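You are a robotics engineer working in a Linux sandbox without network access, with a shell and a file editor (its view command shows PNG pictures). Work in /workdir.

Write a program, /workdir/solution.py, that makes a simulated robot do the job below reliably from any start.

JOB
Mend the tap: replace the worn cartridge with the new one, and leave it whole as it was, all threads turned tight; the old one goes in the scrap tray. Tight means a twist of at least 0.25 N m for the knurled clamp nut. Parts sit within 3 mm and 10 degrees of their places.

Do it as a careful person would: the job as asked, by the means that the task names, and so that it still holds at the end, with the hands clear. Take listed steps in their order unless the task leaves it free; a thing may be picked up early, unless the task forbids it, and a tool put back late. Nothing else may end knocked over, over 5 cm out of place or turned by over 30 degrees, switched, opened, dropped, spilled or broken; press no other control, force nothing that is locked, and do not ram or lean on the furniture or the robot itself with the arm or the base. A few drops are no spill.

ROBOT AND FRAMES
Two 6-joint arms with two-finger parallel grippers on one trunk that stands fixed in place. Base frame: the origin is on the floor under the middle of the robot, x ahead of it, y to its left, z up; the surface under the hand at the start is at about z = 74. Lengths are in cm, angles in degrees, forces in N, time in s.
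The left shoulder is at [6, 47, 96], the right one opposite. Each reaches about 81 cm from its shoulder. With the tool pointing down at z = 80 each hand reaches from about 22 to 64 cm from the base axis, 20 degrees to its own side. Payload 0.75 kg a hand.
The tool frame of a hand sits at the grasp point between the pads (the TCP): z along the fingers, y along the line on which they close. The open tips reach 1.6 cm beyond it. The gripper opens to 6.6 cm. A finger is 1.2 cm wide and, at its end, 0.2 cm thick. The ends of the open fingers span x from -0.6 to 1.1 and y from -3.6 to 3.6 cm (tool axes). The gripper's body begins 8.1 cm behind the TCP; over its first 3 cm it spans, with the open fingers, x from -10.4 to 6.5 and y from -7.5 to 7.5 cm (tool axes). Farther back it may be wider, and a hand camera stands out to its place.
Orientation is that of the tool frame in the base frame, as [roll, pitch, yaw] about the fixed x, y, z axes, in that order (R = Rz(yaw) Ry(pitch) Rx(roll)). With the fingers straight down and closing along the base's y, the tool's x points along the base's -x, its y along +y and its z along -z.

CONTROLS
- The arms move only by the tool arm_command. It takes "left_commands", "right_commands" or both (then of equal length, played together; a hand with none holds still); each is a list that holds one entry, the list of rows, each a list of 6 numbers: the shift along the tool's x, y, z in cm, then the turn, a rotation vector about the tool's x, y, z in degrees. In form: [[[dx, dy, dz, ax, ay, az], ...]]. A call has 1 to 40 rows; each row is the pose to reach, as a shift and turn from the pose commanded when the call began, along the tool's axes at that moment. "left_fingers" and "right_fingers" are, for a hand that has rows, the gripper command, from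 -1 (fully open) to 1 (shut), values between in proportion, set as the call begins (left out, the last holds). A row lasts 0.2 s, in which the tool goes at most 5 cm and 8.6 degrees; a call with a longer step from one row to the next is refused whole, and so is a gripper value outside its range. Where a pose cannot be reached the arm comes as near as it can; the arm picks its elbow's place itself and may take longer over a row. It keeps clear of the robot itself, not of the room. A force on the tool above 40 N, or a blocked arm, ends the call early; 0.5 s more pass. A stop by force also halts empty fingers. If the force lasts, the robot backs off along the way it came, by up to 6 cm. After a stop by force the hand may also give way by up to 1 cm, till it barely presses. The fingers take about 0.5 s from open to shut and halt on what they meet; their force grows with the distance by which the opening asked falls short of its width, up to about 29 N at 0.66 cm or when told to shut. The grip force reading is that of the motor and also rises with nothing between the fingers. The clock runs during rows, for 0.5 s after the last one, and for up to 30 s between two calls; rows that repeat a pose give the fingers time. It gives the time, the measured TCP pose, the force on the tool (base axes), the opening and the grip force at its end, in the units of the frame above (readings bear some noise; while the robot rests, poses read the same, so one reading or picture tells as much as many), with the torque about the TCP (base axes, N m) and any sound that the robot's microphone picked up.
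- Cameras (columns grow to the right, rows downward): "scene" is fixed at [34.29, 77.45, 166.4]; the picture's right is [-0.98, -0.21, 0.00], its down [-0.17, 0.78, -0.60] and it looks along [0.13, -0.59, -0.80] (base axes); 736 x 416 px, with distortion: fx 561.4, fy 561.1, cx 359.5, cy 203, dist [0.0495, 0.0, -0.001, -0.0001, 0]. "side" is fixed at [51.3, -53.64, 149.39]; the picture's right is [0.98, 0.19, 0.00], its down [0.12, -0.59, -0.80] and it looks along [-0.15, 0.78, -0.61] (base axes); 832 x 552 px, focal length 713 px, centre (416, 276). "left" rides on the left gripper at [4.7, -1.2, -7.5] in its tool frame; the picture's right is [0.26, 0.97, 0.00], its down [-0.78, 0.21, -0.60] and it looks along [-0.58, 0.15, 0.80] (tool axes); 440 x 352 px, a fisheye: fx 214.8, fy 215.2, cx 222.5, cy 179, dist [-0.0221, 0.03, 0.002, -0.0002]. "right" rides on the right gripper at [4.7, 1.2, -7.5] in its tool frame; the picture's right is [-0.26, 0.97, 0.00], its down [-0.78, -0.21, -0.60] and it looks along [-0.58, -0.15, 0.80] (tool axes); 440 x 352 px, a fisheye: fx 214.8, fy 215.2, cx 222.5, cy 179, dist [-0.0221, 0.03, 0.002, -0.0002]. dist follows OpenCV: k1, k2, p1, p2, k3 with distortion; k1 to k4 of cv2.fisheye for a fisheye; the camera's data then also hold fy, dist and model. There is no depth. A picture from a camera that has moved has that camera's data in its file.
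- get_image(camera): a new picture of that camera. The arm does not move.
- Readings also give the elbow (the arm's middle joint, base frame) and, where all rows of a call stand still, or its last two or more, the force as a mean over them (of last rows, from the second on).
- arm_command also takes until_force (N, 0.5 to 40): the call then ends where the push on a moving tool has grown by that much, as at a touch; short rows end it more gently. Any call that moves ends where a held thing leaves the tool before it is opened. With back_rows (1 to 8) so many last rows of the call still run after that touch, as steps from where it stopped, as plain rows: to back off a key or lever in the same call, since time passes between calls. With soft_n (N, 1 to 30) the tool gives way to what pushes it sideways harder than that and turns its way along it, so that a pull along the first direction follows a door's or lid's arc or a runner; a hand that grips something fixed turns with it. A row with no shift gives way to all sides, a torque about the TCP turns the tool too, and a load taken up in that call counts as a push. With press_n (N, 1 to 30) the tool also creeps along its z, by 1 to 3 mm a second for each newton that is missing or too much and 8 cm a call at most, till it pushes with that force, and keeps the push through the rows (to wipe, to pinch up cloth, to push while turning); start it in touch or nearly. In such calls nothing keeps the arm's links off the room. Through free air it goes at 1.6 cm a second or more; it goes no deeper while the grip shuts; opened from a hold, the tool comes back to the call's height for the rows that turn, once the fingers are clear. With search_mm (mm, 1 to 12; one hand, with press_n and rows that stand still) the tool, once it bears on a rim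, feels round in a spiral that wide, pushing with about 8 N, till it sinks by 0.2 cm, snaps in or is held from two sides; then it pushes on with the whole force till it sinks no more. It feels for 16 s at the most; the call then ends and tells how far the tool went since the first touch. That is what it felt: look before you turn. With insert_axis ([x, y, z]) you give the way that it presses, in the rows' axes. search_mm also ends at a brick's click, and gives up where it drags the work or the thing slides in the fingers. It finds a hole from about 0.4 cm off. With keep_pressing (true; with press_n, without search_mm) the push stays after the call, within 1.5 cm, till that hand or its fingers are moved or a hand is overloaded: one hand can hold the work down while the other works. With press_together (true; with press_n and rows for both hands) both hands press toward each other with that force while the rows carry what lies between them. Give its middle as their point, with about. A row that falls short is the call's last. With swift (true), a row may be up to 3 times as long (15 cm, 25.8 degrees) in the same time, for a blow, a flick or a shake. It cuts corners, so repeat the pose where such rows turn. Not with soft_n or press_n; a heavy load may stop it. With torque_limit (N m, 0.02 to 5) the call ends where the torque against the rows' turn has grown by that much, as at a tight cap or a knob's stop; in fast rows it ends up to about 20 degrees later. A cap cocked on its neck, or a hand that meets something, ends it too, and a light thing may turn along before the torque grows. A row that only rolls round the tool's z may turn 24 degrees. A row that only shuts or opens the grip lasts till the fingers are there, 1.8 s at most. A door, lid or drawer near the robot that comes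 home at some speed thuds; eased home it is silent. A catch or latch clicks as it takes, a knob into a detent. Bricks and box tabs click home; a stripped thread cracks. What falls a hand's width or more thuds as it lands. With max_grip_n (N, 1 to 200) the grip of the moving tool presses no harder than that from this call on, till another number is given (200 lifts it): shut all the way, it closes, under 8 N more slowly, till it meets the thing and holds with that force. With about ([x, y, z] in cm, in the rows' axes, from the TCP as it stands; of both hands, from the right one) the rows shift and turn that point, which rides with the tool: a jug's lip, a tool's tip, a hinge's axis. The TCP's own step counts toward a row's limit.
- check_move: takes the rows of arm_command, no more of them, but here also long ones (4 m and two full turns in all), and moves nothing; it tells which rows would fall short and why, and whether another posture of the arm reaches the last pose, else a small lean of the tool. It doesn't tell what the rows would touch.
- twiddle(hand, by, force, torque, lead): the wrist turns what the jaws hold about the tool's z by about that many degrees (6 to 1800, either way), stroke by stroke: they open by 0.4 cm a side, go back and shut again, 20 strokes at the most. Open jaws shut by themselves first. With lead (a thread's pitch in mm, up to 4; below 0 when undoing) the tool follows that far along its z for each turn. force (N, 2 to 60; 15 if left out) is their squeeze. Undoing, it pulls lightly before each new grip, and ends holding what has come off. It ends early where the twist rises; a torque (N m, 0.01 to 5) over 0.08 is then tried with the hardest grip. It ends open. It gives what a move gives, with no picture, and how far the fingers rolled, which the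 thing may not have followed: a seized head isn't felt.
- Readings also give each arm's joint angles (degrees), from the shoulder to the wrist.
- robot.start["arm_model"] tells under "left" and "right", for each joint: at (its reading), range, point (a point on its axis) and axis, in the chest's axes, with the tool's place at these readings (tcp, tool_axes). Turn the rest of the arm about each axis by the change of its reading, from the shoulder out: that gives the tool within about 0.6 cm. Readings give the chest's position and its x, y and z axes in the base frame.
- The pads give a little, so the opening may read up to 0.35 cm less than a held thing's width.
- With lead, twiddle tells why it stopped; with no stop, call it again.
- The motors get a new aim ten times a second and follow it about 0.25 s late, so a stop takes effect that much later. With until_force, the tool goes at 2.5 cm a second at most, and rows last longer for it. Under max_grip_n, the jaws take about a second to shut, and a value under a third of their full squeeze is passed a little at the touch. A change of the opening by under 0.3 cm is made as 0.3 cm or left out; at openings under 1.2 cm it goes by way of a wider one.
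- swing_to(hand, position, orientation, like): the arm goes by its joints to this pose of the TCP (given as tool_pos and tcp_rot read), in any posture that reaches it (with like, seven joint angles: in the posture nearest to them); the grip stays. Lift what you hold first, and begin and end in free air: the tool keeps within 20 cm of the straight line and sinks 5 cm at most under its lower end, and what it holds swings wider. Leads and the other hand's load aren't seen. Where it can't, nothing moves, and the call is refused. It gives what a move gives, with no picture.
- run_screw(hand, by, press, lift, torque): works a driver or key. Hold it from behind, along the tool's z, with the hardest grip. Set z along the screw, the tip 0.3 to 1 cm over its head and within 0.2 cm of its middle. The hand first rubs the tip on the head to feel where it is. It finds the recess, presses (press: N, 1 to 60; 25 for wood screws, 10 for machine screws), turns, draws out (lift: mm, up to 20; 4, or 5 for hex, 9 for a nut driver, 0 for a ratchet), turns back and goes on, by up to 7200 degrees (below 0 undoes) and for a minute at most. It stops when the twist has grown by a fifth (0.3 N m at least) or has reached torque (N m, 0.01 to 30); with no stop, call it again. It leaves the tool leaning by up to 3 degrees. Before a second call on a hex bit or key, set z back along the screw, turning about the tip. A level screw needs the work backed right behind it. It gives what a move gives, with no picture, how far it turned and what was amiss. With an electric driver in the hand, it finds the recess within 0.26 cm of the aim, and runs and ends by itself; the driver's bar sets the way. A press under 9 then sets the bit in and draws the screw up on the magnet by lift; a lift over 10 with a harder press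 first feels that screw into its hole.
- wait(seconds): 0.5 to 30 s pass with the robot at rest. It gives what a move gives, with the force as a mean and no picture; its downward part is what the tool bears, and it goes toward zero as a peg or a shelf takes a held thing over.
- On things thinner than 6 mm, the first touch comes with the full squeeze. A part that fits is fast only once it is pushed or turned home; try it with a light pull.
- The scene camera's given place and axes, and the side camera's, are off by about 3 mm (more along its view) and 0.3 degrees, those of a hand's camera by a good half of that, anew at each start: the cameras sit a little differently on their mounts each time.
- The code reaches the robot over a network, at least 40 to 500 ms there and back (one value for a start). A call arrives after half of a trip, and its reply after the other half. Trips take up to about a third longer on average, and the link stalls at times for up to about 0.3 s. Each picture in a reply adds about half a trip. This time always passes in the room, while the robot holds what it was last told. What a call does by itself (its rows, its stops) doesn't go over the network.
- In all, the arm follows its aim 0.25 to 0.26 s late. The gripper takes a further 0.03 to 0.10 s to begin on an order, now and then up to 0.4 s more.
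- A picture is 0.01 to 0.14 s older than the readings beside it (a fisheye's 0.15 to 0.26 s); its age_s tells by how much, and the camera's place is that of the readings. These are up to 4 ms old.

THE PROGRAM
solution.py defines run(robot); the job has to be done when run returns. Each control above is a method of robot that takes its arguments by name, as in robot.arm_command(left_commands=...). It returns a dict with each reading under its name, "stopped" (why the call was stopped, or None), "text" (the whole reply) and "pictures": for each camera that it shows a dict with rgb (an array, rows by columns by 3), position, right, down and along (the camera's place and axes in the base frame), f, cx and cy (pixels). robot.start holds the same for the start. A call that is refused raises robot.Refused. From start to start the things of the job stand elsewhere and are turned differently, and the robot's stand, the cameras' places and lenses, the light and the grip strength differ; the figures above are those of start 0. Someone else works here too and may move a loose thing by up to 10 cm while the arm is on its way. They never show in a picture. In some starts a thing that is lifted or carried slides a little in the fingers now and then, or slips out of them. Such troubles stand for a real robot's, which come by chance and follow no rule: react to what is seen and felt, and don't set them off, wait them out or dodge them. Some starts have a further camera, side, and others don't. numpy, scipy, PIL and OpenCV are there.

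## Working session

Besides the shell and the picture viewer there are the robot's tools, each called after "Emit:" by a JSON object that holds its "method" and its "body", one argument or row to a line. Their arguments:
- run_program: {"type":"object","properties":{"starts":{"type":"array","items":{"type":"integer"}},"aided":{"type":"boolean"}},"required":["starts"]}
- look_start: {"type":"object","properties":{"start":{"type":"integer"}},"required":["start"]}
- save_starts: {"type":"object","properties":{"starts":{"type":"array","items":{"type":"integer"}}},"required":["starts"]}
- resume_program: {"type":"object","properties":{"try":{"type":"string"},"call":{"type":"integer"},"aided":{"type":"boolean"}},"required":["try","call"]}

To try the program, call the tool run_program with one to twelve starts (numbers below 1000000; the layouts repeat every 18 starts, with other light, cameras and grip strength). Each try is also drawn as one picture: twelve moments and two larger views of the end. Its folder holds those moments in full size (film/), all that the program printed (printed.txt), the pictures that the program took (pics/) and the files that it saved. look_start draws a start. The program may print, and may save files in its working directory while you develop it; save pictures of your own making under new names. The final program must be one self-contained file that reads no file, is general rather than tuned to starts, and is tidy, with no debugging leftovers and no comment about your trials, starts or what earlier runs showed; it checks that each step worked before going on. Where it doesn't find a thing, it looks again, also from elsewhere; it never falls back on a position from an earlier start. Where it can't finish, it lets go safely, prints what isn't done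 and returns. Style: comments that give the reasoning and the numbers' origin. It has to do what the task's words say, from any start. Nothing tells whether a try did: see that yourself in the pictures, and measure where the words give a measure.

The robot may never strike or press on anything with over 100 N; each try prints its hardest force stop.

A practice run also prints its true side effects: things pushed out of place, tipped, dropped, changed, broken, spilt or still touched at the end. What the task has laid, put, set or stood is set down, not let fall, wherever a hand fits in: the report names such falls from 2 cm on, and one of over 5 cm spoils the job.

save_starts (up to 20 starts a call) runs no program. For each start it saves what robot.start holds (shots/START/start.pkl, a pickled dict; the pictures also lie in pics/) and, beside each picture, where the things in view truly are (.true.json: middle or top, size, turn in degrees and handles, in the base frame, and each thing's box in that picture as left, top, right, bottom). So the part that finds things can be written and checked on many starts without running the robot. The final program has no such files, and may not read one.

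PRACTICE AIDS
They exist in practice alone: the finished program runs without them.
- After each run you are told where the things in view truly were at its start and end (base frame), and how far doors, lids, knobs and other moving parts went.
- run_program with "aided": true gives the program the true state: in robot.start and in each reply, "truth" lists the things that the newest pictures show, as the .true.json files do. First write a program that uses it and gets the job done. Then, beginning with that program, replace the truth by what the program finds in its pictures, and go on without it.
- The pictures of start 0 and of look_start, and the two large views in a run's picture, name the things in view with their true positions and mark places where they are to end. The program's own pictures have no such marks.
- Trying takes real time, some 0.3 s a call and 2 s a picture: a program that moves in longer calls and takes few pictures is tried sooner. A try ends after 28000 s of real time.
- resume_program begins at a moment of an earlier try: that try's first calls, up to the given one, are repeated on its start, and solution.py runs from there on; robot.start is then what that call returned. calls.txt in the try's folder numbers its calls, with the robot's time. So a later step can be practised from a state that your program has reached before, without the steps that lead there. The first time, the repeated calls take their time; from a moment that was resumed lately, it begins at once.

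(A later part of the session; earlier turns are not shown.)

```bash
cd /workdir && sed -n 400,780p src/h_job.py
```

```text
            hand.press(7, 0.4, search_mm=4)
        if over_seat() > part.sunk:
            raise Mishap(f"the {part.name} did not find its way in")
        # Push fits take up to 25 N.  A push that is not straight jams, so the hand gives way sideways.
        # At 30 N the arm bends by 0.2 cm, so a part that is home reads that much under its seat.
        if part.tight_fit:
            hand.press(15, 2.0, soft_n=3)
            for _ in range(3):
                before = over_seat()
                hand.press(30, 2.6, soft_n=3)
                if over_seat() < -0.3 or before - 0.15 < over_seat() < 0.2:
                    break
            if over_seat() > 0.4:
                raise Mishap(f"the {part.name} does not go home")
        part.foot, part.R = hand.load()
        hand.open()

    def check_seat(self, part, most):
        """Back off, and see that the part sits at most so far over its seat, the right way round."""
        def is_right():
            return part.foot[2] < part.seat_z + most and (
                part is not self.lever or abs(wrap(bearing(part.R[:, 0]) - part.aim)) < 7)
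        self.left.lift(self.left.p[2] + 4.5)
        if not (self.sits(self.left.look(), part) and is_right()):
            self.approach_on_tap(part)      # a second look, before undoing anything
            if not is_right():
                raise Mishap(f"the {part.name} does not sit right")

    # -- a part that has fallen ---------------------------------------------------------------

    def peer_at(self, place, part):
        """A picture of a place on the bench: from close by, or else from travelling height."""
        for distance, (hand, lean) in itertools.product((9, 14, 21), self.ways):
            R = tool_rot(hand.facing(place, lean), lean)
            p = at_height(place, BENCH_Z + 1) - distance * R[:, 2]
            if self.is_clear(hand, part, p - self.HOVER * UP * (distance > 20), R):
                self.use(hand).travel(p, R)
                return hand.look()
        return None

    def clues(self, part):
        """Where a lost part may be: where it was, where the bench has changed, and all round."""
        was = part.middle()
        yield was
        changes = find_changes(self.scene, self.overview())
        yield from [place for place in changes if apart(place, self.tap) > 4
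                    and all(apart(place, other) > 2.5 for other in self.others(part))][:4]
        for view, middle in self.lookouts(was):
            seen, foot, _, _ = part.identify(view, middle, self.MOVED)
            if seen > 0.6 and not self.is_taken(foot, part):
                yield foot

    def seek(self, part):
        """Find a part on the bench, whichever way up.  Only a picture aimed at it counts."""
        found = []
        for place in self.clues(part):
            for reach in (6, 2.5, 2.5):
                view = self.peer_at(place, part)
                seen, foot, R, inverted = part.identify(view, place, reach) if view else [0] * 4
                if seen < self.SEEN - 0.1 or self.is_taken(foot, part):
                    break
                aimed_at, place = place, foot + part.half * R[:, 2]
                if apart(place, aimed_at) < 1.5:
                    found.append((seen, foot, R, inverted))
                    break
            if found and found[-1][0] > self.SURE:
                break
        seen, *pose = max(found, key=lambda fit: fit[0], default=[0])
        if seen < self.SEEN + 0.05:
            raise Trouble(f"the {part.name} was not found")
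        part.foot, part.R, part.inverted = pose

    def roomiest(self, part, grasps):
        """Of some clear grasps (hand, p, R, ...), the first with the most room for the fingertips.

        What the map does not show as wood is taken to be as high as the tap's block, 3 cm.
        """
        def room(grasp):
            _, p, R, *_ = grasp
            tips = p + np.r_[Hand.FINGERTIP, Hand.FINGERTIP * [1, -1, 1]] @ R.T
            return sum((tip[2] > BENCH_Z + 3.2 or self.bench.is_bare(tip, 0.5))
                       and all(apart(tip, thing) > 2.7 for thing in things) for tip in tips)
        things = self.others(part) + [part.foot + span * part.R[:, 0] for span in part.spans[1:]]
        clear = [grasp for grasp in grasps if self.is_clear(grasp[0], part, *grasp[1:3])]
        if not clear:
            raise Trouble(f"the {part.name} has fallen out of reach")
        return max(clear, key=room)

    def cramped_grip(self, part):
        """The hand, lean and yaw for a part that may stand close to something."""
        ways = [(hand, tool_rot(yaw, lean), lean, yaw)
                for hand, lean in self.ways for yaw in hand.yaws(part.foot, lean)]
        hand, _, _, lean, yaw = self.roomiest(
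            part, [(hand, part.grasp_point(part.foot, R), R, *rest) for hand, R, *rest in ways])
        return hand, lean, yaw

    def take_lying(self, hand, part, fingers, side):
        """Grip a lying part across its axis, and lift it."""
        for reach in (6, 2):
            p, R = part.grasp_across(fingers, side)
            self.use(hand).travel(p + self.HOVER * UP, R)
            seen, foot, lie = part.fit_lying(hand.look(), part.middle(), reach)
            if seen < self.SEEN or angle_between(lie[:, 2], part.R[:, 2]) > 30:
                raise Mishap(f"the {part.name} has moved")
            part.foot, part.R = foot, lie
        # Wide open, the lower of two leaning fingers would meet the bench.
        hand.open(min(part.width + 2.3, hand.OPEN))
        if not hand.descend(*part.grasp_across(fingers, side)):
            hand.relax()
            raise Mishap(f"something was in the way to the {part.name}")
        if not part.width - 0.35 < hand.shut() < 2 * part.drums[0][0] + 0.5:
            raise Mishap(f"the {part.name} was not gripped")
        hand.hold(part)
        hand.lift(hand.p[2] + 4)

    def stand_up(self, part):
        """Stand a part that lies on its side on its foot again.

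        So near the bench the hand cannot turn from upright to level, but it can from 35 degrees
        one way to 55 the other.  For that the part is first laid where the gripper's body has
        room behind it, pointing 45 degrees off the arm's line, clear of the wrist's dead point.
        """
        self.bench.add(self.overview())     # where it stood before, the bench is bare now
        ways = [(hand, tool_rot(yaw, lean)[:, 2], np.sign(heading(hand.azimuth(part.foot)) @ part.R[:, 2]))
                for hand, lean in self.ways for yaw in hand.yaws(part.foot, lean)]
        hand, _, _, fingers, side = self.roomiest(
            part, [(hand, *part.grasp_across(*way), *way) for hand, *way in ways])
        self.take_lying(hand, part, fingers, side)
        hand.lean = 0

        def laying(place, yaw):
            foot = at_height(place + part.waist * heading(yaw), part.lying_z + 2)
            return hand.carrying_to(foot, yaw + 180 * (side > 0), -heading(yaw))

        def suits(raiser, place, yaw):
            return (self.is_clear(raiser, part, place + 1.5 * UP, tool_rot(yaw + 180, -35))
                    and self.is_clear(raiser, part, place + (part.waist + 0.5) * UP, tool_rot(yaw, 55))
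                    and self.is_clear(hand, part, *laying(place, yaw))
                    and self.has_room(part, place - 8 * heading(yaw), 7))
        raiser, place, yaw = next((raiser, place, raiser.azimuth(place) + off)
                                  for place in self.spots(part, part.foot)
                                  if apart(place, self.tap) > 16 and self.has_room(part, place, 5)
                                  for raiser in (self.left, self.right) for off in (-45, 45)
                                  if suits(raiser, place, raiser.azimuth(place) + off))
        hand.travel(*laying(place, yaw))
        self.lower(hand, part.lying_z)
        hand.open(min(part.width + 2.3, hand.OPEN))
        hand.lift(hand.p[2] + 4)
        hand.open()
        self.take_lying(raiser, part, tool_rot(yaw, 35)[:, 2], 1)
        raiser.lean = 55
        raiser.travel(*raiser.carrying_to(place + 2.5 * UP, yaw))
        self.lower(raiser, BENCH_Z)
        part.foot, part.R = at_height(part.foot, BENCH_Z), upright(part.R)
        raiser.open()
        raiser.lift(raiser.p[2] + self.HOVER)

    def turn_over(self, part):
        """The left hand holds a part out level, and the right takes it by its other end.

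        The left's fingers close level and the right's upright, so they pass each other.  The two
        hands meet at 20 degrees: leaning so, the right then reaches a place that the left does too.
        """
        giver, taker, lean = self.pick_up(part), self.right, 20
        giver.hold_out(self.MEETING, 90 + lean / 2, lean / 2 - 90)
        taker.hold_out(self.MEETING + [-2, -13, 3], -lean / 2, 90 - lean / 2)
        foot, R = part.other_end(*giver.load())
        level, axis, inverted = taker.R, heading(lean / 2 - 90), not part.inverted

        def grasp(gap):
            tool = swing(axis, R[:, 2]) @ level
            return foot + (gap + (2.9 if inverted and part is self.lever else 2.1 if part is self.lever else part.grip) - 0.8) * R[:, 2] - tool @ PADS, tool
        # The bench is out of sight, so the part is measured anew from ever nearer.  It is fitted
        # in a frame in which it stands upright.
        for gap, slack in ((8, 2.5), (5, 1), (3.5, 0.6)):
            for _ in range(2):
                taker.correct(*grasp(gap))
            view, frame = taker.look(), swing(R[:, 2], UP)
            view.tint()
            seen, at, lie = part.fit(view.placed(frame @ (view.p - foot), frame @ view.R),
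                                     np.zeros(3), frame @ R, slack, slack / 2, 3 * slack, inverted)
            if seen < self.HELD:
                raise Mishap(f"the right hand does not see the {part.name}")
            foot, R = foot + frame.T @ at, frame.T @ lie
        for gap in (2.8, 2.1, 1.4, 0.7, 0, 0):
            taker.correct(*grasp(gap))
        if abs(taker.shut(part.squeeze) - part.width) > 0.3:
            raise Mishap(f"the right hand did not get hold of the {part.name}")
        giver.open()
        part.foot, part.R, part.inverted, taker.lean = foot, R, inverted, lean
        taker.hold(part)
        for hand in (giver, taker):
            hand.withdraw()
        self.stand_aside(self.use(taker), self.MEETING)

    def retrieve(self, part):
        """Find a part that may have fallen, and get it to stand upright on a handy place."""
        for _ in range(6):
            self.seek(part)
            if part is self.worn and apart(part.middle(), self.tray) < 4:
                return
            if part.lies():
                self.stand_up(part)
            elif not self.is_handy(part, part.foot, part.R[:, 0], slack=1):
                self.stand_aside(self.pick_up(part, cramped=True), self.tap + self.ASIDE)
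            elif part.inverted:
                self.turn_over(part)
            else:
                return
        raise Trouble(f"the {part.name} could not be set upright")

    # -- the nut ------------------------------------------------------------------------------

    def reach_round_nut(self, wrist):
        """Bring the open fingers round the nut, on its axis, with the wrist at one end of its range."""
        hand, nut = self.left, self.nut
        p = at_height(self.tap, nut.foot[2] + nut.grip)
        hand.roll(wrist - hand.wrist)
        hand.look()
        R = tool_rot(hand.azimuth(self.tap) + wrist)
        hand.move(p + 3.5 * UP, R)
        if not hand.descend(p, R):
            raise Mishap("something was in the way to the clamp nut")

    def unscrew(self):
        """Turn the nut in strokes of 320 degrees till it lifts off."""
        hand, nut = self.left, self.nut
        rise = nut.PITCH * 320 / 360
        self.reach_round_nut(-160)
        for stroke in range(1, 10):
            if abs(hand.shut() - nut.width) > 0.3:
                raise Mishap("the clamp nut was not gripped")
            hand.roll(320, rise)
            if stroke * rise > nut.THREAD:
                nut.foot = at_height(self.tap, nut.seat_z + nut.THREAD)
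                hand.lean = 0
                hand.hold(nut)
                hand.press(8, 1.6, way=UP)
                if hand.load()[0][2] > nut.seat_z + nut.THREAD + 0.6 and self.draw_off(nut):
                    return
            hand.open()
            hand.roll(-160 - hand.wrist)
        raise Trouble("the clamp nut does not come off")

    def screw_on(self):
        """Run the nut down with a light grip, which slips at the end; then tighten it by degrees."""
        hand, nut = self.left, self.nut
        self.reach_round_nut(160)
        for _ in range(9):
            hand.shut(15)
            hand.roll(-160 - hand.wrist, -nut.PITCH * 320 / 360, pace=15, torque_limit=0.2)
            if hand.stopped and hand.wrist > -130:
                hand.relax()
                if self.tighten():
                    break
            hand.open()
            hand.roll(160 - hand.wrist)
        else:
            raise Mishap("the clamp nut does not get tight")
        hand.relax()
        hand.open()

    def tighten(self):
        """Add to the twist till it reads 0.5 N m: the 0.25 asked, the wrist's friction and a margin."""
        hand, start = self.left, self.left.wrist
        hand.shut()
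        for _ in range(20):
            if hand.moment[2] > 0.5:
                return True
            if hand.wrist < start - 25:
                break
            # The wrist's twist grows by 0.17 N m for each degree that its command leads.
            hand.roll(-np.clip((0.6 - hand.moment[2]) / 0.17, 1, 3))
        return False

    # -- the steps ----------------------------------------------------------------------------

    def recover(self, part):
        """After a mishap, get the part to stand on the bench or sit on the tap, and know where."""
        self.new.lug_read_at = None
        for hand in sorted((self.left, self.right), key=lambda hand: bool(hand.grasp)):
            if hand.grasp and angle_between(hand.R[:, 2], -hand.load()[1][:, 2]) < 60:
                hand.withdraw()
                if apart(hand.p, self.tap) < 2:
                    self.draw_off(part)
                self.stand_aside(self.use(hand), self.tap + self.ASIDE)
            elif np.linalg.norm(hand.p - hand.home) > 5:
                hand.let_go()
        if apart(part.foot, self.tap) < 2 and part.on_tap():
            part.foot = at_height(self.tap, part.seat_z + 0.7)
        else:
            part.foot = at_height(part.foot, BENCH_Z)
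            self.retrieve(part)

    def persist(self, step, part):
        """Do a step; after a mishap, begin it again from where the part has got to."""
        for attempt in range(8):
            try:
                if attempt:
                    self.recover(part)
                return step(part)
            except Mishap as mishap:
                print(f"{mishap}; trying again")
        raise Trouble(f"the {part.name} could not be handled")

    def remove(self, part):
        if part.on_tap():
            self.take_off(part)
            self.stand_aside(self.left, self.tap + self.ASIDE)

    def scrap(self, worn):
        """Take the worn cartridge to the tray, changing the grip on the way if the tray is far."""
        if apart(worn.middle(), self.tray) < 4:
            return      # it has slipped into the tray, where it may as well lie
        hand = self.left if worn.on_tap() else None
        if hand:
            self.take_off(worn)
        for _ in range(6):
            hand = hand or self.pick_up(worn, self.tray)
            if not self.serves(hand, hand.lean, worn, self.tray):
                self.stand_aside(hand, (self.tap + self.tray) / 2, self.way(worn, self.tray))
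                hand = None
                continue
            yaw, was = hand.facing(self.tray, hand.lean), self.tray
            self.follow_tray(self.carry(hand, at_height(self.tray, BENCH_Z + self.HOVER), yaw))
            if apart(self.tray, was) < 2.5:
                self.follow_tray(self.set_down(hand, self.tray, yaw, floor=0.4))
                if apart(self.tray, worn.foot) < 3.5:       # the tray is 10 cm wide, the cartridge 3.5
                    return
                hand = None
        raise Trouble("the worn cartridge did not get to the tray")

    def fit(self, part):
        """Put a part on the tap; one that the left hand cannot take upright is brought nearer first."""
        if part.on_tap():
            self.remove(part)
        hand = self.pick_up(part)
        while (hand, hand.lean) != (self.left, 0):
            self.stand_aside(hand, (self.tap + part.foot) / 2)
            hand = self.pick_up(part)
        self.put_on(part)
        if part is self.nut:
            self.check_seat(part, part.sunk)
            self.screw_on()
        self.check_seat(part, part.height_error)

    def steps(self):
        """The job, as (what is still to do, how)."""
        yield "finding the tap", self.survey
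        for part in (self.lever, self.shroud, self.nut, self.ring):
            yield f"taking off the {part.name}", functools.partial(self.persist, self.remove, part)
        yield "scrapping the worn cartridge", functools.partial(self.persist, self.scrap, self.worn)
        yield "finding the notch", self.read_notch
        for part in (self.new, self.ring, self.nut, self.shroud, self.lever):
            yield f"fitting the {part.name}", functools.partial(self.persist, self.fit, part)

    def leave(self):
        """Put down what a hand still holds, and get the hands clear."""
        for hand in sorted((self.left, self.right), key=lambda hand: bool(hand.part)):
            for act in (hand.let_go, hand.park):
                with contextlib.suppress(Trouble, self.robot.Refused):
                    act()


def run(robot):
    job = Job(robot)
    steps = list(job.steps())
    for done, (_, step) in enumerate(steps):
        try:
            step()
        except (Trouble, robot.Refused) as trouble:
            print(f"Stopped: {trouble}.  Not done: {', '.join(name for name, _ in steps[done:])}.")
            break
    else:
        print("The tap is mended, and the worn cartridge is in the scrap tray.")
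    job.leave()
```

```bash
cd /workdir && cat src/f_part.py src/e_find.py
```

```text
# ---------------------------------------------------------------------------------------------
# The round parts
# ---------------------------------------------------------------------------------------------

GREY = (-0.19, -0.27)
PADS = np.array([0.25, 0, 0.8])     # the middle of the fingers' pads, in the tool's frame


class Part:
    """A round part of the tap.  Its pose (foot, R) is that of its foot, with z along its axis.

    Upside-down it stands and is handled alike; the pose is then that of the end it stands on.
    """

    name = ""
    drums = rims = ()   # its solid, as (radius, bottom, top), and its edges, as (radius, height)
    under_rims = ()     # the edges that it shows from below, if it can stand upside-down
    hollow = (0, 0)     # the radius and height of the room inside it, which is open below
    matt = False        # whether its sides show too; polished ones mirror the wood
    face = None         # a circle (radius, height) on which it shows its tint (red, yellow)
    tint = None
    seat_z = None       # the height of its foot in the whole tap
    entry = None        # how far over its seat it can first catch on something
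    sunk = None         # how far over its seat it is past that, and stops at worst in its fit
    tight_fit = False
    height_error = 0.3  # of what a picture gives for it on the tap
    grip = None         # the height of the tool point over its foot
    waist = None        # where along its axis the pads take it when it lies, if it can be stood up
    width = None        # the fingers' opening on it
    squeeze = 200       # newtons; 200 is all that the gripper has
    spans = (0,)        # the points along its x axis that need room on the bench
    aim = None          # the bearing that its x axis has in the tap, where that matters

    def __init__(self):
        self.foot, self.R, self.inverted = None, np.eye(3), False
        self.height = self.drums[-1][2]
        self.half = 0.42 * self.height                  # from its foot to the middle of its bulk
        self.lying_z = BENCH_Z + self.drums[0][0]       # the height of its axis when it lies

    def on_tap(self):
        return self.foot[2] > BENCH_Z + 8

    def lies(self):
        return self.R[2, 2] < 0.5

    def middle(self):
        return self.foot + self.half * self.R[:, 2]

    def other_end(self, foot, R):
        """The pose that has its origin on the other end face, and the same x axis."""
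        return foot + self.height * R[:, 2], R @ turn([180, 0, 0])

    def grasp_point(self, foot, R, axis=UP):
        """The tool point that has the pads' middle on its axis.

        A leaning fingertip reaches lower with its corner, so it is held that much higher.
        """
        return foot + (self.grip - 0.8 + 0.4 * np.linalg.norm(np.cross(R[:, 2], axis))) * axis - R @ PADS

    def grasp_across(self, fingers, side):
        """The tool's pose on it as it lies; side 1 has the camera at its foot, -1 at its top."""
        closing = unit(np.cross(side * self.R[:, 2], fingers))
        R = np.c_[np.cross(closing, fingers), closing, fingers]
        return at_height(self.foot + self.waist * self.R[:, 2], self.lying_z + 0.2) - R @ PADS, R

    # -- its looks; from here to `fit`, poses are those of its true foot -----------------------

    def outline(self, view, foot, R, count):
        """Points and tangents (in the part's axes) of the contours that a camera sees."""
        eye, points, tangents, lying = R.T @ (view.p - foot), [], [], abs(R[2, 2]) < 0.5
        for radius, z in [*self.rims] * int(R[2, 2] > -0.5) + [*self.under_rims] * int(R[2, 2] < 0.5):
            for angle in np.linspace(0, 360, count * (1 + 2 * lying), endpoint=False):
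                points.append(at_height(radius * heading(angle), z))
                tangents.append(heading(angle + 90))
        for radius, bottom, top in self.drums:
            if self.matt and apart(eye, (0, 0)) > 2 * radius:
                aside = np.degrees(np.arccos(radius / apart(eye, (0, 0))))
                for z in np.linspace(bottom + 0.3, top - 0.3, count * (1 + 2 * lying) // 8):
                    points += [radius * heading(bearing(eye) + a) + z * UP for a in (-aside, aside)]
                    tangents += [UP, UP]
        points, tangents = np.array(points), np.array(tangents)
        sight = points[:, None] + unit(eye - points)[:, None] * np.arange(0.1, 8, 0.1)[:, None]
        r, z = np.hypot(sight[..., 0], sight[..., 1]), sight[..., 2]
        solid = np.any([(r < radius - 0.02) & (z > bottom) & (z < top)
                        for radius, bottom, top in self.drums], axis=0)
        hidden = (solid & ((r > self.hollow[0] + 0.02) | (z > self.hollow[1]))).any(1)
        if foot[2] > BENCH_Z + 8:       # on the tap, what is under the collar's rim is covered
            hidden |= foot[2] + points @ R[2] < COLLAR_Z - 0.5
        kept = np.flatnonzero(~hidden)
        if lying:                       # seen edge-on, the rims would outweigh the sides: thin them
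            cell = 12 / count * view.focal[0] / np.linalg.norm(foot - view.p)
            kept = kept[np.unique(view.project(foot + points[kept] @ R.T) // cell, axis=0,
                                  return_index=True)[1]]
        return points[kept], tangents[kept]

    def marks(self, view, feet, R):
        """How well (0 to 1) the part's markings show, for each of some places of its foot."""
        return np.ones(len(feet))

    def has_tint(self, view, foot, R):
        face = np.array([[self.face[0] * heading(a) + self.face[1] * UP for a in range(0, 360, 15)]])
        return apart(np.median(view.sample(view.tint(), foot + face @ R.T)[0], axis=0), self.tint) < 0.35

    def _guesses(self, view, foot, R, slack):
        """The few poses, within the slack, at which the most edges run along the contours.

        They come as (score, foot, R).
        """
        pixel = np.linalg.norm(foot + self.grip * R[:, 2] - view.p) / view.focal[0]
        step = max(2.5 * pixel, slack[0] / 60)
        shifts = np.stack(np.meshgrid(*[np.arange(-int(s / step), int(s / step) + 1) * step
                                        for s in slack]), -1).reshape(-1, 3)
        points, tangents = self.outline(view, foot, R, 24)
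        scores = view.edges_along(foot + shifts[:, None] + points @ R.T, tangents @ R.T)
        scores *= self.marks(view, foot + shifts, R)
        guesses = []
        while len(guesses) < 4 and scores.max() > 0:
            best = shifts[scores.argmax()]
            guesses.append((scores.max(), foot + best, R))
            scores[np.linalg.norm(shifts - best, axis=1) < 0.5] = 0
        return guesses

    def _refine(self, view, foot, R, prior, slack):
        """Fit the contours to the edges; gives the share of them that was seen, and the pose."""
        def pose(x):
            return prior + x[:3], R @ turn([x[3], x[4], 0])

        def off(x):
            at, rotation = pose(x)
            return ((view.project(at + points @ rotation.T) - edges) * normals).sum(1)

        def misfit(x):
            # Neighbouring edges err alike, so each counts little, and far ones hardly at all.
            return np.r_[0.5 * weight * np.arctan(off(x) / 0.7), 2 * x / slack]
        x = np.r_[foot - prior, 0, 0]
        for reach in (4, 3, 2):
            at, rotation = pose(x)
            points, tangents = self.outline(view, at, rotation, 48)
            edges, normals, steep = find_edges(view, view.rgb.astype(np.float32),
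                                               at + points @ rotation.T, tangents @ rotation.T, reach)
            weight = np.clip(steep / 2 - 0.5, 0, 1)     # grain and noise give 1 grey level a pixel
            x = x + least_squares(lambda step: misfit(x + step), np.zeros(5), max_nfev=15).x
        at, rotation = pose(x)
        seen = np.mean(weight * (np.abs(off(x)) < 1)) * self.marks(view, at[None], rotation)[0]
        return seen * self.has_tint(view, at, rotation), at, rotation

    def fit(self, view, foot, R, aside, height, tilt, inverted=None):
        """How well (0 to 1) the picture shows the part near a pose, and the pose that it shows.

        It may be off by so many cm aside and in height, and by so many degrees of tilt.
        """
        inverted = self.inverted if inverted is None else inverted
        swap = self.other_end if inverted else lambda *pose: pose
        slack, start = np.array([aside, aside, height, tilt, tilt]), swap(foot, R)
        guesses = self._guesses(view, *start, slack[:3])
        seen, *pose = max((self._refine(view, *guess, start[0], slack) for _, *guess in guesses),
                          key=lambda found: found[0], default=(0.0, *start))
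        return seen, *swap(*pose)

    def fit_lying(self, view, near, reach):
        """As fit, for the part on its side within `reach` of a place, any way round."""
        def best(count, poses, slack):
            starts = [(at_height(middle - self.half * axis, self.lying_z), swing(UP, axis))
                      for middle, axis in poses]
            guesses = [g for start in starts for g in self._guesses(view, *start, (slack, slack, 0))]
            return sorted(guesses, key=lambda guess: -guess[0])[:count]
        rough = best(6, [(near, heading(a)) for a in range(0, 360, 15)], reach)
        fine = best(3, [(foot + self.half * R[:, 2], turn(a * UP) @ R[:, 2])
                        for _, foot, R in rough for a in range(-12, 13, 3)], 0.7)
        fits = [self._refine(view, foot, R, foot, np.array([1, 1, 0.15, 8, 8])) for _, foot, R in fine]
        return max(fits, key=lambda found: found[0], default=(0.0, self.foot, self.R))

    def identify(self, view, near, reach):
        """As fit, for the part on the bench any way up; also gives whether it is upside-down."""
        near = at_height(near, BENCH_Z)
        fits = [(*self.fit(view, near, np.eye(3), reach, 0.15, 1.5, inverted), inverted)
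                for inverted in ((False, True) if self.under_rims else (False,))]
        if self.waist:
            fits.append((*self.fit_lying(view, near, reach), False))
        return max(fits, key=lambda found: found[0])


class Lever(Part):
    """Its x axis runs along the blade; the blue dot is on its +y side."""

    name = "lever"
    drums, rims = [(2.1, 0, 2.3), (1.9, 2.3, 2.57)], [(2.1, 2.3), (1.9, 2.57)]
    under_rims = [(2.08, 0), (0.6, 0)]
    face, tint = (1.4, 2.57), GREY
    seat_z, entry, sunk, tight_fit = BENCH_Z + 14.9, 1.7, 1.1, True
    width = 4.06
    spans = (0, 3.6, 7)

    @property
    def grip(self):
        """Upside-down its blade is under 1 cm from the bench, and the fingertips stay above it."""
        return 2.9 if self.inverted else 2.1

    def _guesses(self, view, foot, R, slack):
        if R[2, 2] < 0.5:
            return super()._guesses(view, foot, R, slack)
        dots = find_dots(view, foot + self.height * UP, slack[0])
        if dots is None:
            return []
        heights = foot[2] + self.height + np.arange(-int(slack[2] / 0.4), int(slack[2] / 0.4) + 1) * 0.4
        return [(1, (red + blue) / 2 - self.height * UP, turn(UP * (bearing(blue - red) - 90)))
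                for red, blue in (view.hit(dots, z) for z in heights)]

    def _refine(self, view, foot, R, prior, slack):
        """Upside-down it shows no dots; the blade's sides, 1.5 cm apart, then give its direction."""
        seen, foot, R = super()._refine(view, foot, R, prior, slack)
        if R[2, 2] < 0.5 and slack[0] > 1:
            sides = np.array([(x, y, 1.8) for x in np.arange(3.5, 9, 0.25) for y in (-0.75, 0.75)])
            turns = np.array([R @ turn(a * UP) for a in range(0, 360, 2)])
            scores = view.edges_along(foot + sides @ turns.transpose(0, 2, 1), turns[:, None, :, 0])
            dots = find_dots(view, foot, 0.3)
            seen, R = seen * min(1, scores.max() / 0.4) * (dots is None), turns[scores.argmax()]
        return seen, foot, R


class Shroud(Part):
    name = "shroud"
    drums, rims = [(2.75, 0, 3.3), (2.35, 3.3, 3.7)], [(2.75, 3.3), (2.35, 3.7), (1.2, 3.7)]
    under_rims, hollow = [(2.73, 0), (2.52, 0), (1.2, 2.7)], (2.52, 2.7)
    face, tint = (1.8, 3.7), GREY
    seat_z, entry, sunk, tight_fit = BENCH_Z + 11.1, 2.9, 1.5, True
    grip, waist, width = 2.5, 1.9, 5.39


class Nut(Part):
    name = "clamp nut"
    drums, rims = [(2.45, 0, 2.47)], [(2.45, 2.47), (1.19, 2.47)]
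    under_rims, hollow = [(2.47, 0), (2.18, 0), (1.25, 2.2)], (2.18, 2.2)
    face, tint = (1.8, 2.47), (0.07, 0.64)      # its inside is a deeper yellow than its top
    seat_z, entry, sunk = BENCH_Z + 11.5, 2.0, 0.85
    grip, waist, width = 2.2, 1.5, 4.86
    PITCH, THREAD = 0.15, 0.6       # cm a turn, and cm from tight to free


class Ring(Part):
    name = "pressure ring"
    drums, rims = [(1.9, 0, 0.85)], [(1.9, 0), (1.9, 0.85), (1.16, 0.85)]
    face, tint = (1.5, 0.85), GREY
    seat_z, entry, sunk = BENCH_Z + 12.6, 2.5, 0.35
    grip, width, squeeze = 1.85, 3.68, 15

    def grasp_point(self, foot, R, axis=UP):
        """On the tap the fingertips have to stay over the collar, which is wider than the ring."""
        return super().grasp_point(foot, R, axis) + 0.25 * UP * (foot[2] > BENCH_Z + 8)


class Cartridge(Part):
    """Body, neck and stem; it is held by the neck.  Its x axis points to the lug."""

    drums, matt = [(1.75, 0, 3.25), (1.06, 3.25, 5.3), (0.43, 5.3, 7.15)], True
    rims = [(1.75, 0.1), (1.75, 3.25), (1.06, 5.3), (0.43, 5.35), (0.43, 7.15)]
    face = (0.75, 5.3)
    seat_z, entry, sunk, tight_fit = BENCH_Z + 9.3, 3.2, 2.6, True
    grip, waist, width = 5.55, 4.55, 2.06
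    height_error = 0.8              # seated, it shows little more than its thin stem

    def marks(self, view, feet, R):
        """Lying, it shows a white band 0.9 cm from its foot, over a fifth lighter than its body."""
        if R[2, 2] > 0.5:
            return super().marks(view, feet, R)
        arc = [1.75 * turn(a * R[:, 2]) @ UP for a in range(-45, 46, 15)]
        below, band, above = [view.sample(view.tint(), feet[:, None] + z * R[:, 2] + arc)[..., 2]
                              for z in (0.4, 0.9, 1.5)]
        return np.clip((band - np.maximum(below, above)).mean(1) / 0.2, 0, 1)


class WornCartridge(Cartridge):
    name, tint = "worn cartridge", (-0.03, -0.13)

    def marks(self, view, feet, R):
        """It is as brown as the bench; standing, its dark olive stem tells it from the wood."""
        if R[2, 2] < 0.5:
            return super().marks(view, feet, R)
        stem = feet[:, None] + np.outer(np.linspace(5.8, 7, 7), R[:, 2])
        red, yellow, light = np.median(view.sample(view.tint(), stem), axis=1).T
        return (red - yellow / 2 < -0.06) & (light < -0.15)     # the stem gives -0.22 and -0.9


class NewCartridge(Cartridge):
    name, tint = "new cartridge", (-0.62, -0.82)
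    lug_read_at = None              # where it stood when the lug's direction was read


def find_collar(view, near):
    """The middle of the empty seat's brass rim, and the share of its outline that was seen.

    Only its outer edge (radius 2.07), where chrome turns yellow, is free of walls and shadows.
    """
    yellow = view.rgb[..., 0].astype(np.float32) - view.rgb[..., 2]
    outward = np.array([heading(a) for a in range(0, 360, 5)])

    def rim(xy):
        return at_height(xy, COLLAR_Z) + 2.07 * outward

    def off(xy):
        return ((view.project(rim(xy)) - edges) * normals).sum(1)
    middle = near[:2]
    for reach in (10, 5, 3):
        edges, normals, steep = find_edges(view, yellow, rim(middle), np.cross(UP, outward), reach,
                                           signed=True)
        weight = np.clip(steep / 6 - 0.3, 0, 1)
        middle = least_squares(lambda xy: weight * off(xy), middle, loss="cauchy", f_scale=0.5).x
    return at_height(middle, COLLAR_Z), np.mean(weight * (np.abs(off(middle)) < 1))


def find_mark(view, centre, radius, width):
    """The bearing of the bluest stretch, `width` cm long, of a level circle.

    That is the blue lug against the wood, or the notch in the brass collar.  Also gives how many
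    times more it stands out than any other stretch.
    """
    image = view.rgb[..., 2].astype(np.float32) - view.rgb[..., 1]
    angles = np.arange(0.0, 360)
    circle = centre + np.array([[(radius + d) * heading(a) for a in angles] for d in (-0.05, 0, 0.05)])
    profile = view.sample(image, circle).mean(0)
    profile = np.maximum(profile, 0.6 * np.median(profile))     # lit or shaded, yellow is yellow
    span = round(np.degrees(width / radius))
    profile = profile - median_filter(profile, 3 * span, mode="wrap")
    means = uniform_filter1d(profile, span, mode="wrap")
    off = wrap(angles - means.argmax())
    weight = (np.clip(profile / means.max(), 0.3, 0.7) - 0.3) * (np.abs(off) < 0.8 * span)
    return (wrap(means.argmax() + weight @ off / weight.sum()),
            means.max() / max(means[np.abs(off) > 1.2 * span].max(), 1.0))


# ---------------------------------------------------------------------------------------------
# Finding things by their colours (as tints, so against the bench; grey is -0.2, -0.33)
# ---------------------------------------------------------------------------------------------

DOT_GAP = 1.2       # between the red and the blue dot on the lever


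def is_block(red, yellow, light):
    return (red > 0.09) & (red < 0.38) & (yellow > -0.08) & (light < -0.25) & (light > -1.2)


def is_tray(red, yellow, light):
    return (red > 0.3) & (yellow < -0.05) & (light > -1.6)


def is_blue(red, yellow, light):
    return (red < -0.36) & (yellow < -0.6)


def is_wood(red, yellow, light):
    return (np.abs(red) < 0.1) & (np.abs(yellow) < 0.2) & (light > -0.9)


def colour_map(view, colour, grid):
    """The share of that colour at the points of a level grid."""
    mask = colour(*np.moveaxis(view.tint(), 2, 0)) & view.shows(view.pixels(), 0)
    return view.sample(mask.astype(np.float32), grid)


def find_block(view):
    """The middle of the brown block that bears the tap (3 cm high, 10 by 14), or None."""
    grid = level_grid([47, 15], BENCH_Z + 3, 30, 0.25)
    brown = colour_map(view, is_block, grid)
    i, j = np.unravel_index(blur(brown, 16).argmax(), brown.shape)
    brown *= np.linalg.norm(grid - grid[i, j], axis=2) < 13
    brown = cv2.morphologyEx(brown, cv2.MORPH_OPEN, disc(3))
    if brown.sum() / 16 < 50:       # cm2; the tap itself hides a third of the block
        return None
    return at_height(cv2.minAreaRect(grid[brown > 0.5][:, :2].astype(np.float32))[0], BENCH_Z)


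def find_tray(view, near, reach):
    """The middle of the red tray (12 by 10, 2.5 high) within `reach` of a place, or None.

    The rectangle is sought that holds the most red and the least wood, so it may be partly hidden.
    """
    cell = 0.25
    grid = level_grid(near, BENCH_Z + 1.5, reach + 8, cell)
    votes = (colour_map(view, is_tray, grid) - colour_map(view, is_wood, grid)) * cell ** 2
    square = level_grid((0, 0), 0, 8, cell)
    areas = np.max([cv2.filter2D(votes, -1, np.float32(
        (np.abs(square @ heading(a)) < 6) & (np.abs(square @ heading(a + 90)) < 5)))
        for a in range(0, 180, 6)], axis=0)
    if areas.max() < 55:            # cm2, of 120
        return None
    return at_height(grid[areas > areas.max() - 2].mean(0), BENCH_Z)


def find_blue(view, near, reach):
    """The foot of the blue cartridge within `reach` of a place, or None.

    It is blue from 1 to 4.5 cm over the bench and, unlike the leaflet's print, stands on wood.
    """
    cell = 0.25
    levels = [level_grid(near, BENCH_Z + z, reach + 5, cell) for z in (0, 1.5, 3, 4.5)]
    blue = np.mean([blur(colour_map(view, is_blue, grid), 0.6 / cell) for grid in levels[1:]], axis=0)
    score = blue * (blur(colour_map(view, is_wood, levels[0]), 3 / cell) > 0.25)
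    if score.max() < 0.45:
        return None
    return levels[0][np.unravel_index(score.argmax(), score.shape)]


def find_changes(before, after):
    """Where two pictures of the fixed camera show a small thing more on the bench; the clearest first."""
    cell = 0.5
    grid = level_grid([48, 15], BENCH_Z + 1.5, 60, cell)
    change = np.linalg.norm(after.sample(after.tint() - before.tint(), grid) * [2, 1, 1], axis=2)
    change = np.minimum(change, 0.5) * colour_map(before, is_wood, grid)
    # The arms and their shadows change wide areas, a part some 4 cm only.
    score = blur(change, 1.2 / cell) - 1.5 * blur(change, 5 / cell)
    peaks = (score == cv2.dilate(score, disc(5 / cell))) & (score > 0.02)
    peaks &= np.abs(grid[..., 0] - 46) < 29
    return grid[peaks][np.argsort(-score[peaks])]


def find_dots(view, near, reach):
    """The pixels of the red and the blue dot on a lever whose top is near this place, or None.

    The dots are 0.6 cm across and 1.2 cm apart.  Differences of the colour channels show them
    alike whether the chrome round them mirrors something dark or light.
    """
    r, g, b = np.moveaxis(view.rgb.astype(np.float32), 2, 0)
    strengths, cell = (r - 2 * g + b, b - r), 0.075
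    grid = level_grid(near, near[2], reach + 1.5, cell)
    red, blue = [blur(s, 0.15 / cell) - blur(s, 0.5 / cell)
                 for s in (view.sample(strength, grid) for strength in strengths)]
    best = 0, None
    for angle in range(0, 360, 10):
        step = heading(angle)[:2] * DOT_GAP / cell
        both = np.minimum(red, cv2.warpAffine(blue, np.c_[np.eye(2), -step[::-1]], blue.shape[::-1]))
        at = np.unravel_index(both.argmax(), both.shape)
        if both[at] > best[0]:
            best = both[at], grid[at] + np.outer([0, DOT_GAP], heading(angle))
    if best[0] < 6:                 # grey levels; the dots give 15 to 50, the rest under 4
        return None
    pixels, found = view.pixels(), []
    for strength, place in zip(strengths, best[1]):
        uv = view.project(place)
        for _ in range(3):
            size = np.linalg.norm(pixels - uv, axis=2) * np.linalg.norm(place - view.p) / view.focal[0]
            floor = np.median(strength[(size > 0.45) & (size < 0.7)])
            weight = strength[size < 0.55] - floor
            weight = np.clip(weight / weight.max(), 0.3, 0.7) - 0.3
            uv = weight @ pixels[size < 0.55] / weight.sum()
        found.append(uv)
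    return np.array(found)


def meet(origins, directions):
    """The point nearest to some rays."""
    across = np.eye(3) - directions[:, :, None] * directions[:, None, :]
    return np.linalg.solve(across.sum(0), np.einsum("nij,nj->i", across, origins))
```

```bash
cd /workdir && cat dev/hook.py dev/hook2.py dev/hook9.py dev/hook8.py dev/rs.py dev/sheet.py
```

```text
# ======================= dev only =======================
import pickle, time
np.set_printoptions(precision=2, suppress=True, linewidth=200)
LOG = []; WALL = []; CALLS = []; T0 = time.time()
TRUTH = {}
class Spy:
    def __init__(s, robot): s.r = robot; s.start = robot.start; s.Refused = robot.Refused; s.n = 0; s.last = robot.start
    def __getattr__(s, name):
        f = getattr(s.r, name)
        def call(**kw):
            t0 = time.time(); d = f(**kw); s.n += 1; WALL.append((name, time.time() - t0)); s.last = d if 'time_s' in d else s.last
            if 'pictures' in d and d['pictures']:
                s.pic = d
                for t in d.get('truth', []): TRUTH[t['name']] = t
            if d.get('stopped'): print('   STOP', s.n, d['stopped'].split('; the commanded')[0][:130])
            for l in d['text'].split('\n'):
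                if 'sound' in l or 'microphone' in l: print('   SOUND', s.n, l[:200])
            return d
        return call
_look = Hand.look
def look(self, *a, tag='', **k):
    v = _look(self, *a, **k); d = self.robot.pic
    LOG.append(dict(tag=tag, n=self.robot.n, side=self.side, pic=d['pictures'][self.side], truth=d.get('truth'), cp=v.p, cR=v.R, p=self.p, R=self.R, width=self.width, score=self.score, mount=self.mount, mount_R=self.mount_R))
    if VERBOSE: print('look', len(LOG) - 1, tag, 'n', self.robot.n, '%.2f' % self.score, self.shift, turn_of(self.twist))
    return v
Hand.look = look
VERBOSE = True
def show(h, tag=''):
    print(tag, 'n', h.robot.n, 'p', h.p, 'lead', h.aim_p - h.read_p, 'F', h.force, 'M', h.moment, 'w', h.width, 'j6 %.0f' % h.wrist, (h.stopped or '')[:60])
def brief(*names):
    for t in TRUTH.values():
        if any(n in t['name'] for n in names): print('     T', t['name'], t.get('centre'), t['yaw'], t.get('tilt'), t.get('foot_top_z'))
def save():
    pickle.dump(LOG, open('log.pkl', 'wb')); pickle.dump((CALLS, WALL), open('calls.pkl', 'wb'))
    print('wall %.0f' % (time.time() - T0), {n: (sum(w[0] == n for w in WALL), round(sum(w[1] for w in WALL if w[0] == n))) for n in set(w[0] for w in WALL)})
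_command = Hand._command
def command(self, rows, **k):
    try: _command(self, rows, **k)
    finally: d = self.robot.last; CALLS.append(dict(n=self.robot.n, side=self.side, aim_p=self.aim_p, aim_R=self.aim_R, p=self.read_p, R=self.read_R, F=self.force, M=self.moment, q=d[self.side + '_joint angles'], mean=d.get(self.side + '_mean force'), k=k, stopped=self.stopped, rows=len(rows), text=d['text']))
Hand._command = command

STEPS = False
_correct = Hand.correct
def correct(self, p, R, **k):
    _correct(self, p, R, **k)
    if STEPS: print('      err', self.p - p, 'z %.2f' % self.p[2], 'lead', self.aim_p - self.read_p, 'F', self.force, 'rot', turn_of(self.R @ R.T))
Hand.correct = correct
def checkpoint(J, name):
    r = J.robot; hands = (J.left, J.right)
    J.robot = None
    for h in hands: h.robot = None
    b = J.bench; keep = b.points, b.total, b.weight; b.points = b.total = b.weight = None
    for v in b.views: v._tint = None
    def enc(o):
        if type(o).__name__ in CLASSES: return ('@', type(o).__name__, id(o), enc(o.__dict__))
        if isinstance(o, dict): return {k: enc(v) for k, v in o.items()}
        if isinstance(o, list): return [enc(v) for v in o]
        return o
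    pickle.dump((enc(J), r.n, TRUTH), open(f'cp_{name}.pkl', 'wb')); print('CHECKPOINT', name, r.n)
    b.points, b.total, b.weight = keep; J.robot = r
    for h in hands: h.robot = r
CLASSES = ('Job', 'Hand', 'Bench', 'View', 'Lever', 'Shroud', 'Nut', 'Ring', 'WornCartridge', 'NewCartridge')
def restore(robot, run, name):
    import glob
    e, n, t = pickle.load(open(glob.glob(f'/workdir/runs/{run}*/cp_{name}.pkl')[0], 'rb')); TRUTH.update(t); seen = {}
    def dec(o):
        if isinstance(o, tuple) and len(o) == 4 and isinstance(o[0], str) and o[0] == '@':
            if o[2] not in seen:
                x = seen[o[2]] = object.__new__(globals()[o[1]]); x.__dict__.update(dec(o[3]))
            return seen[o[2]]
        if isinstance(o, dict): return {k: dec(v) for k, v in o.items()}
        if isinstance(o, list): return [dec(v) for v in o]
        return o
    J = dec(e); robot.n = n; J.robot = J.left.robot = J.right.robot = robot
    J.bench.points = Bench().points; J.bench.rebuild()
    return J

def vslide(h,p,R,tag):
    ok=h.descend(p,R); show(h,tag+(' ok' if ok else ' HELD')); return ok
def extra(h): print('    ',[l[:200] for l in h.robot.last['text'].split('\n') if not l.startswith(('left','right','chest','time','stops so'))])


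# tracing of the job's steps
KEY={'pressure ring':'pressure ring','clamp nut':'knurled clamp nut','shroud':'chrome shroud','lever':'tap lever','worn cartridge':'worn cartridge','new cartridge':'new cartridge'}
TAG=['']; VERBOSE=False; JOB=[]
def tstr(name):
    t=TRUTH.get(KEY.get(name,name))
    return '' if t is None else 'T %s y%d t%d z%.1f'%(t['centre'][:2],t['yaw'],t['tilt'],t['foot_top_z'][0])
def trace(cls,name):
    f=getattr(cls,name)
    def g(self,*a,**k):
        old=TAG[0]; p=[x.name for x in a if isinstance(x,Part)] or [x.part.name for x in a if isinstance(x,Hand) and x.part]
        TAG[0]=name+' '+(p[0].split(' ')[0] if p else ''); r=self.robot
        print('>',name,*p,'n',r.n,'t %.0f'%r.last['time_s'],'wall %.0f'%(time.time()-T0),flush=True)
        try: return f(self,*a,**k)
        finally: TAG[0]=old
    setattr(cls,name,g)
for _n in ('survey','take_off','pick_up','stand_aside','set_down','put_on','check_seat','screw_on','read_notch','read_lug','seek','recover','leave','scrap','stand_up','take_lying','turn_over','retrieve'): trace(Job,_n)
def look2(self,*a,**k):
    v=look(self,*a,tag=TAG[0],**k)
    if self.score<.8: print('      look',len(LOG)-1,self.side,'score %.2f'%self.score,self.shift,turn_of(self.twist))
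    return v
Hand.look=look2
_fit=Part.fit
def fit(self,view,foot,R,aside,height,tilt,inverted=None):
    q,f,Q=_fit(self,view,foot,R,aside,height,tilt,inverted)
    print('    fit',len(LOG)-1,self.name[:8]+('-INV' if (self.inverted if inverted is None else inverted) else ''),'q %.2f'%q,f,'d',f-foot,'tilt %.1f yaw %.1f'%(angle_between(Q[:,2],UP),bearing(Q[:,0])),tstr(self.name))
    if LOG: LOG[-1].setdefault('fits',[]).append((type(self).__name__,foot,R,aside,height,tilt,q,f,Q))
    return q,f,Q
Part.fit=fit
_fl=Part.fit_lying
def fit_lying(self,view,near,reach):
    q,f,Q=_fl(self,view,near,reach)
    print('    lying',len(LOG)-1,self.name[:8],'q %.2f'%q,f+self.height/2*Q[:,2],'head %.0f'%bearing(Q[:,2]),tstr(self.name)); return q,f,Q
Part.fit_lying=fit_lying
_mark=find_mark
def find_mark(*a):
    r=_mark(*a); print('    mark %.1f clarity %.1f'%r); return r
_chg=find_changes
def find_changes(a,b):
    r=_chg(a,b); print('    changes',[tuple(int(x) for x in p[:2]) for p in r[:8]]); return r
_tray=find_tray
def find_tray(*a):
    r=_tray(*a); print('    tray',r,tstr('scrap tray')); return r
_press=Hand.press
def press(self,force,seconds,way=-UP,**k):
    p0=self.p; t0=self.robot.last['time_s']
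    try: _press(self,force,seconds,way,**k)
    finally:
        c=CALLS[-1]; print('    press',force,'up' if way[2]>0 else '',k or '','%.0fs'%(self.robot.last['time_s']-t0),'d',c['p']+self.shift-p0,'F',c['F'],'| anchored d',self.read_p-c['p'],'F',self.force,'foot',self.load()[0] if self.part else '','w',self.width)
Hand.press=press
_grip=Job.grip
def grip(self,hand,part,R,lean=0):
    n=self.robot.n
    try: _grip(self,hand,part,R,lean)
    finally: print('    grip',hand.side,lean,'calls',self.robot.n-n,'w',hand.width,'j6 %.0f'%hand.wrist,'held',hand.grasp[0] if hand.part else None,'F',hand.force)
Job.grip=grip
_roll=Hand.roll
def roll(self,angle,*a,**k):
    w=self.wrist; _roll(self,angle,*a,**k)
    if self.width<6 and TAG[0].startswith(('screw','take_off clamp')): print('    roll %.1f -> %.1f'%(angle,self.wrist-w),'Mz',self.moment[2],'p',self.p,'F',self.force,'w',self.width)
Hand.roll=roll
_run=run
_Job=Job
import builtins,re
TRACE=[]
def print(*a,flush=False): TRACE.append(' '.join(str(x) for x in a))
def finish():
    save(); open('trace.txt','w').write('\n'.join(TRACE)+'\n')
    for l in TRACE:
        if not l.startswith((' ','>','wall')): builtins.print(l[:110])
def run(robot):
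    try: _run(Spy(robot))
    finally: finish()


# practice only: pass each part between the hands twice
def flips(J):
    global STEPS
    J.survey()
    for part in (J.lever,J.shroud,J.nut):
        J.persist(J.remove,part); STEPS=True
        try: J.turn_over(part)
        except Mishap as e: print('MISHAP',e)
        STEPS=False; J.persist(J.recover,part); print('DONE',part.name,tstr(part.name))
def run(robot):
    J=Job(Spy(robot))
    try: flips(J)
    except Trouble as e: print('ENDED',e); J.leave()
    finally: finish()


# practice only: drop the parts from carrying height and photograph how they land
def drops(J):
    h=J.left; rng=np.random.default_rng(int(J.robot.start['left_tool_pos'][0]*1000)); J.survey()
    for part in (J.lever,J.shroud,J.nut,J.ring):
        J.persist(J.take_off,part) if part.on_tap() else None
        for n in range(3 if part is not J.ring else 2):
            if n: J.pick_up(part)
            place=next(s for s in J.free_spots(part,J.tap+J.ASIDE) if apart(s,h.shoulder)<54)
            yaw=h.facing(place,0); h.travel(*h.carrying_to(at_height(place,BENCH_Z+rng.uniform(12,19)),yaw)); z=h.load()[0][2]; h.part=None
            d=h.aim_R.T@(heading(rng.uniform(0,360))*rng.choice([0,0.6,1.5])-UP*rng.choice([0,0.5]))
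            h._command([np.r_[d*i,0,0,0] for i in (1,2,3,4,4,4)],left_fingers=1-2*min(6.6,part.width+0.5)/6.6); h.open()
            J.robot.wait(seconds=3); TRUTH.pop(KEY[part.name],None)
            TAG[0]='drop '+part.name
            h.travel(at_height(place,97)-4*heading(yaw),tool_rot(yaw)); h.look()
            if KEY[part.name] not in TRUTH: J.overview()
            t=TRUTH.get(KEY[part.name])
            if t is None: print('DROP',part.name,'z %.0f'%(z-74),'lost'); part.foot=np.array([0,0,0.]); break
            c=np.array(t['centre']); print('DROP',part.name,'z %.0f'%(z-74),'tilt',t['tilt'],'moved %.1f'%apart(c,place),'z',t['foot_top_z'])
            part.foot=at_height(c,BENCH_Z); part.R=np.eye(3)
            if part is J.lever: part.R=turn(UP*(t['yaw']+90)); part.foot=part.foot-3.55*part.R[:,0]
            if t['foot_top_z'][0]>75 or t['foot_top_z'][0]<73: break
            if t['tilt']>20:
                for k in range(7):
                    yaw=h.facing(part.foot,0)+rng.uniform(-40,40); R=tool_rot(yaw)
                    p=part.foot+(heading(rng.uniform(0,360))*rng.uniform(0,9)+22*UP if k<3 else heading(rng.uniform(0,360))*rng.uniform(0,5 if k<5 else 0.5)+8.5*UP)
                    if apart(p,J.tap)>14 or k<3: h.travel(h.within_reach(p,R),R); h.look()
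                break
def run(robot):
    J=Job(Spy(robot))
    try: drops(J)
    except Trouble as e: print('ENDED',e)
    finally: finish()
import sys,glob,re,os
for run in sorted(sum((glob.glob('/workdir/runs/'+a+'*') for a in sys.argv[1:]),[])):
    print('=====',run.split('/')[-1]); out=[]; step=''
    for l in open(run+('/trace.txt' if os.path.exists(run+'/trace.txt') else '/printed.txt')):
        l=l.rstrip()
        if l.startswith('>'):
            step=l; continue
        m=re.search(r' q (\d\.\d+)',l); s=l.strip()
        if m and float(m.group(1))>=0.5: continue
        if s.startswith(('look','wall','The tap is')) or 'torque grew' in s or 'sank and' in s or (s.startswith('grip') and 'None' not in s): continue
        if s.startswith('roll') and abs(float(s.split()[1]))>300: continue
        if s.startswith('press') and 'search' not in s: continue
        if s.startswith('grip') and 'None' not in s and s.split()[1:3]==['left','0']: continue
        if s.startswith('tray') and 'None' not in s: continue
        if s.startswith('mark') and float(s.split()[-1])>8: continue
        if s.startswith('roll') and abs(float(s.split()[3]))>300: continue
        if s.startswith('roll') and abs(float(s.split()[1]))<5:
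            out.append(s.split()[3]+':'+s.split()[5]); continue
        if out: print('    tighten',len(out),out[-1]); out=[]
        if step and not s.startswith('zzz'): print(step[:40]); step=''
        print(re.sub(r'\| anchored.*foot','foot',l)[:150])
import sys,glob
from PIL import Image, ImageDraw
run,a,b=sys.argv[1],int(sys.argv[2]),int(sys.argv[3]); out=sys.argv[4] if len(sys.argv)>4 else 'v/a.png'
fs=sorted(glob.glob(f'/workdir/runs/{run}/pics/*_left.png')+glob.glob(f'/workdir/runs/{run}/pics/*_right.png'))
sel=[f for f in fs if a<=int(f.split('/')[-1].split('_')[0])<=b]
n=6; w,h=330,264
W=Image.new('RGB',(w*n,h*((len(sel)+n-1)//n)))
for i,f in enumerate(sel):
    im=Image.open(f).convert('RGB').resize((w,h),Image.LANCZOS); ImageDraw.Draw(im).text((5,5),f.split('/')[-1],fill=(255,255,0)); W.paste(im,(w*(i%n),h*(i//n)))
W.save('/workdir/'+out); print(len(sel))
```

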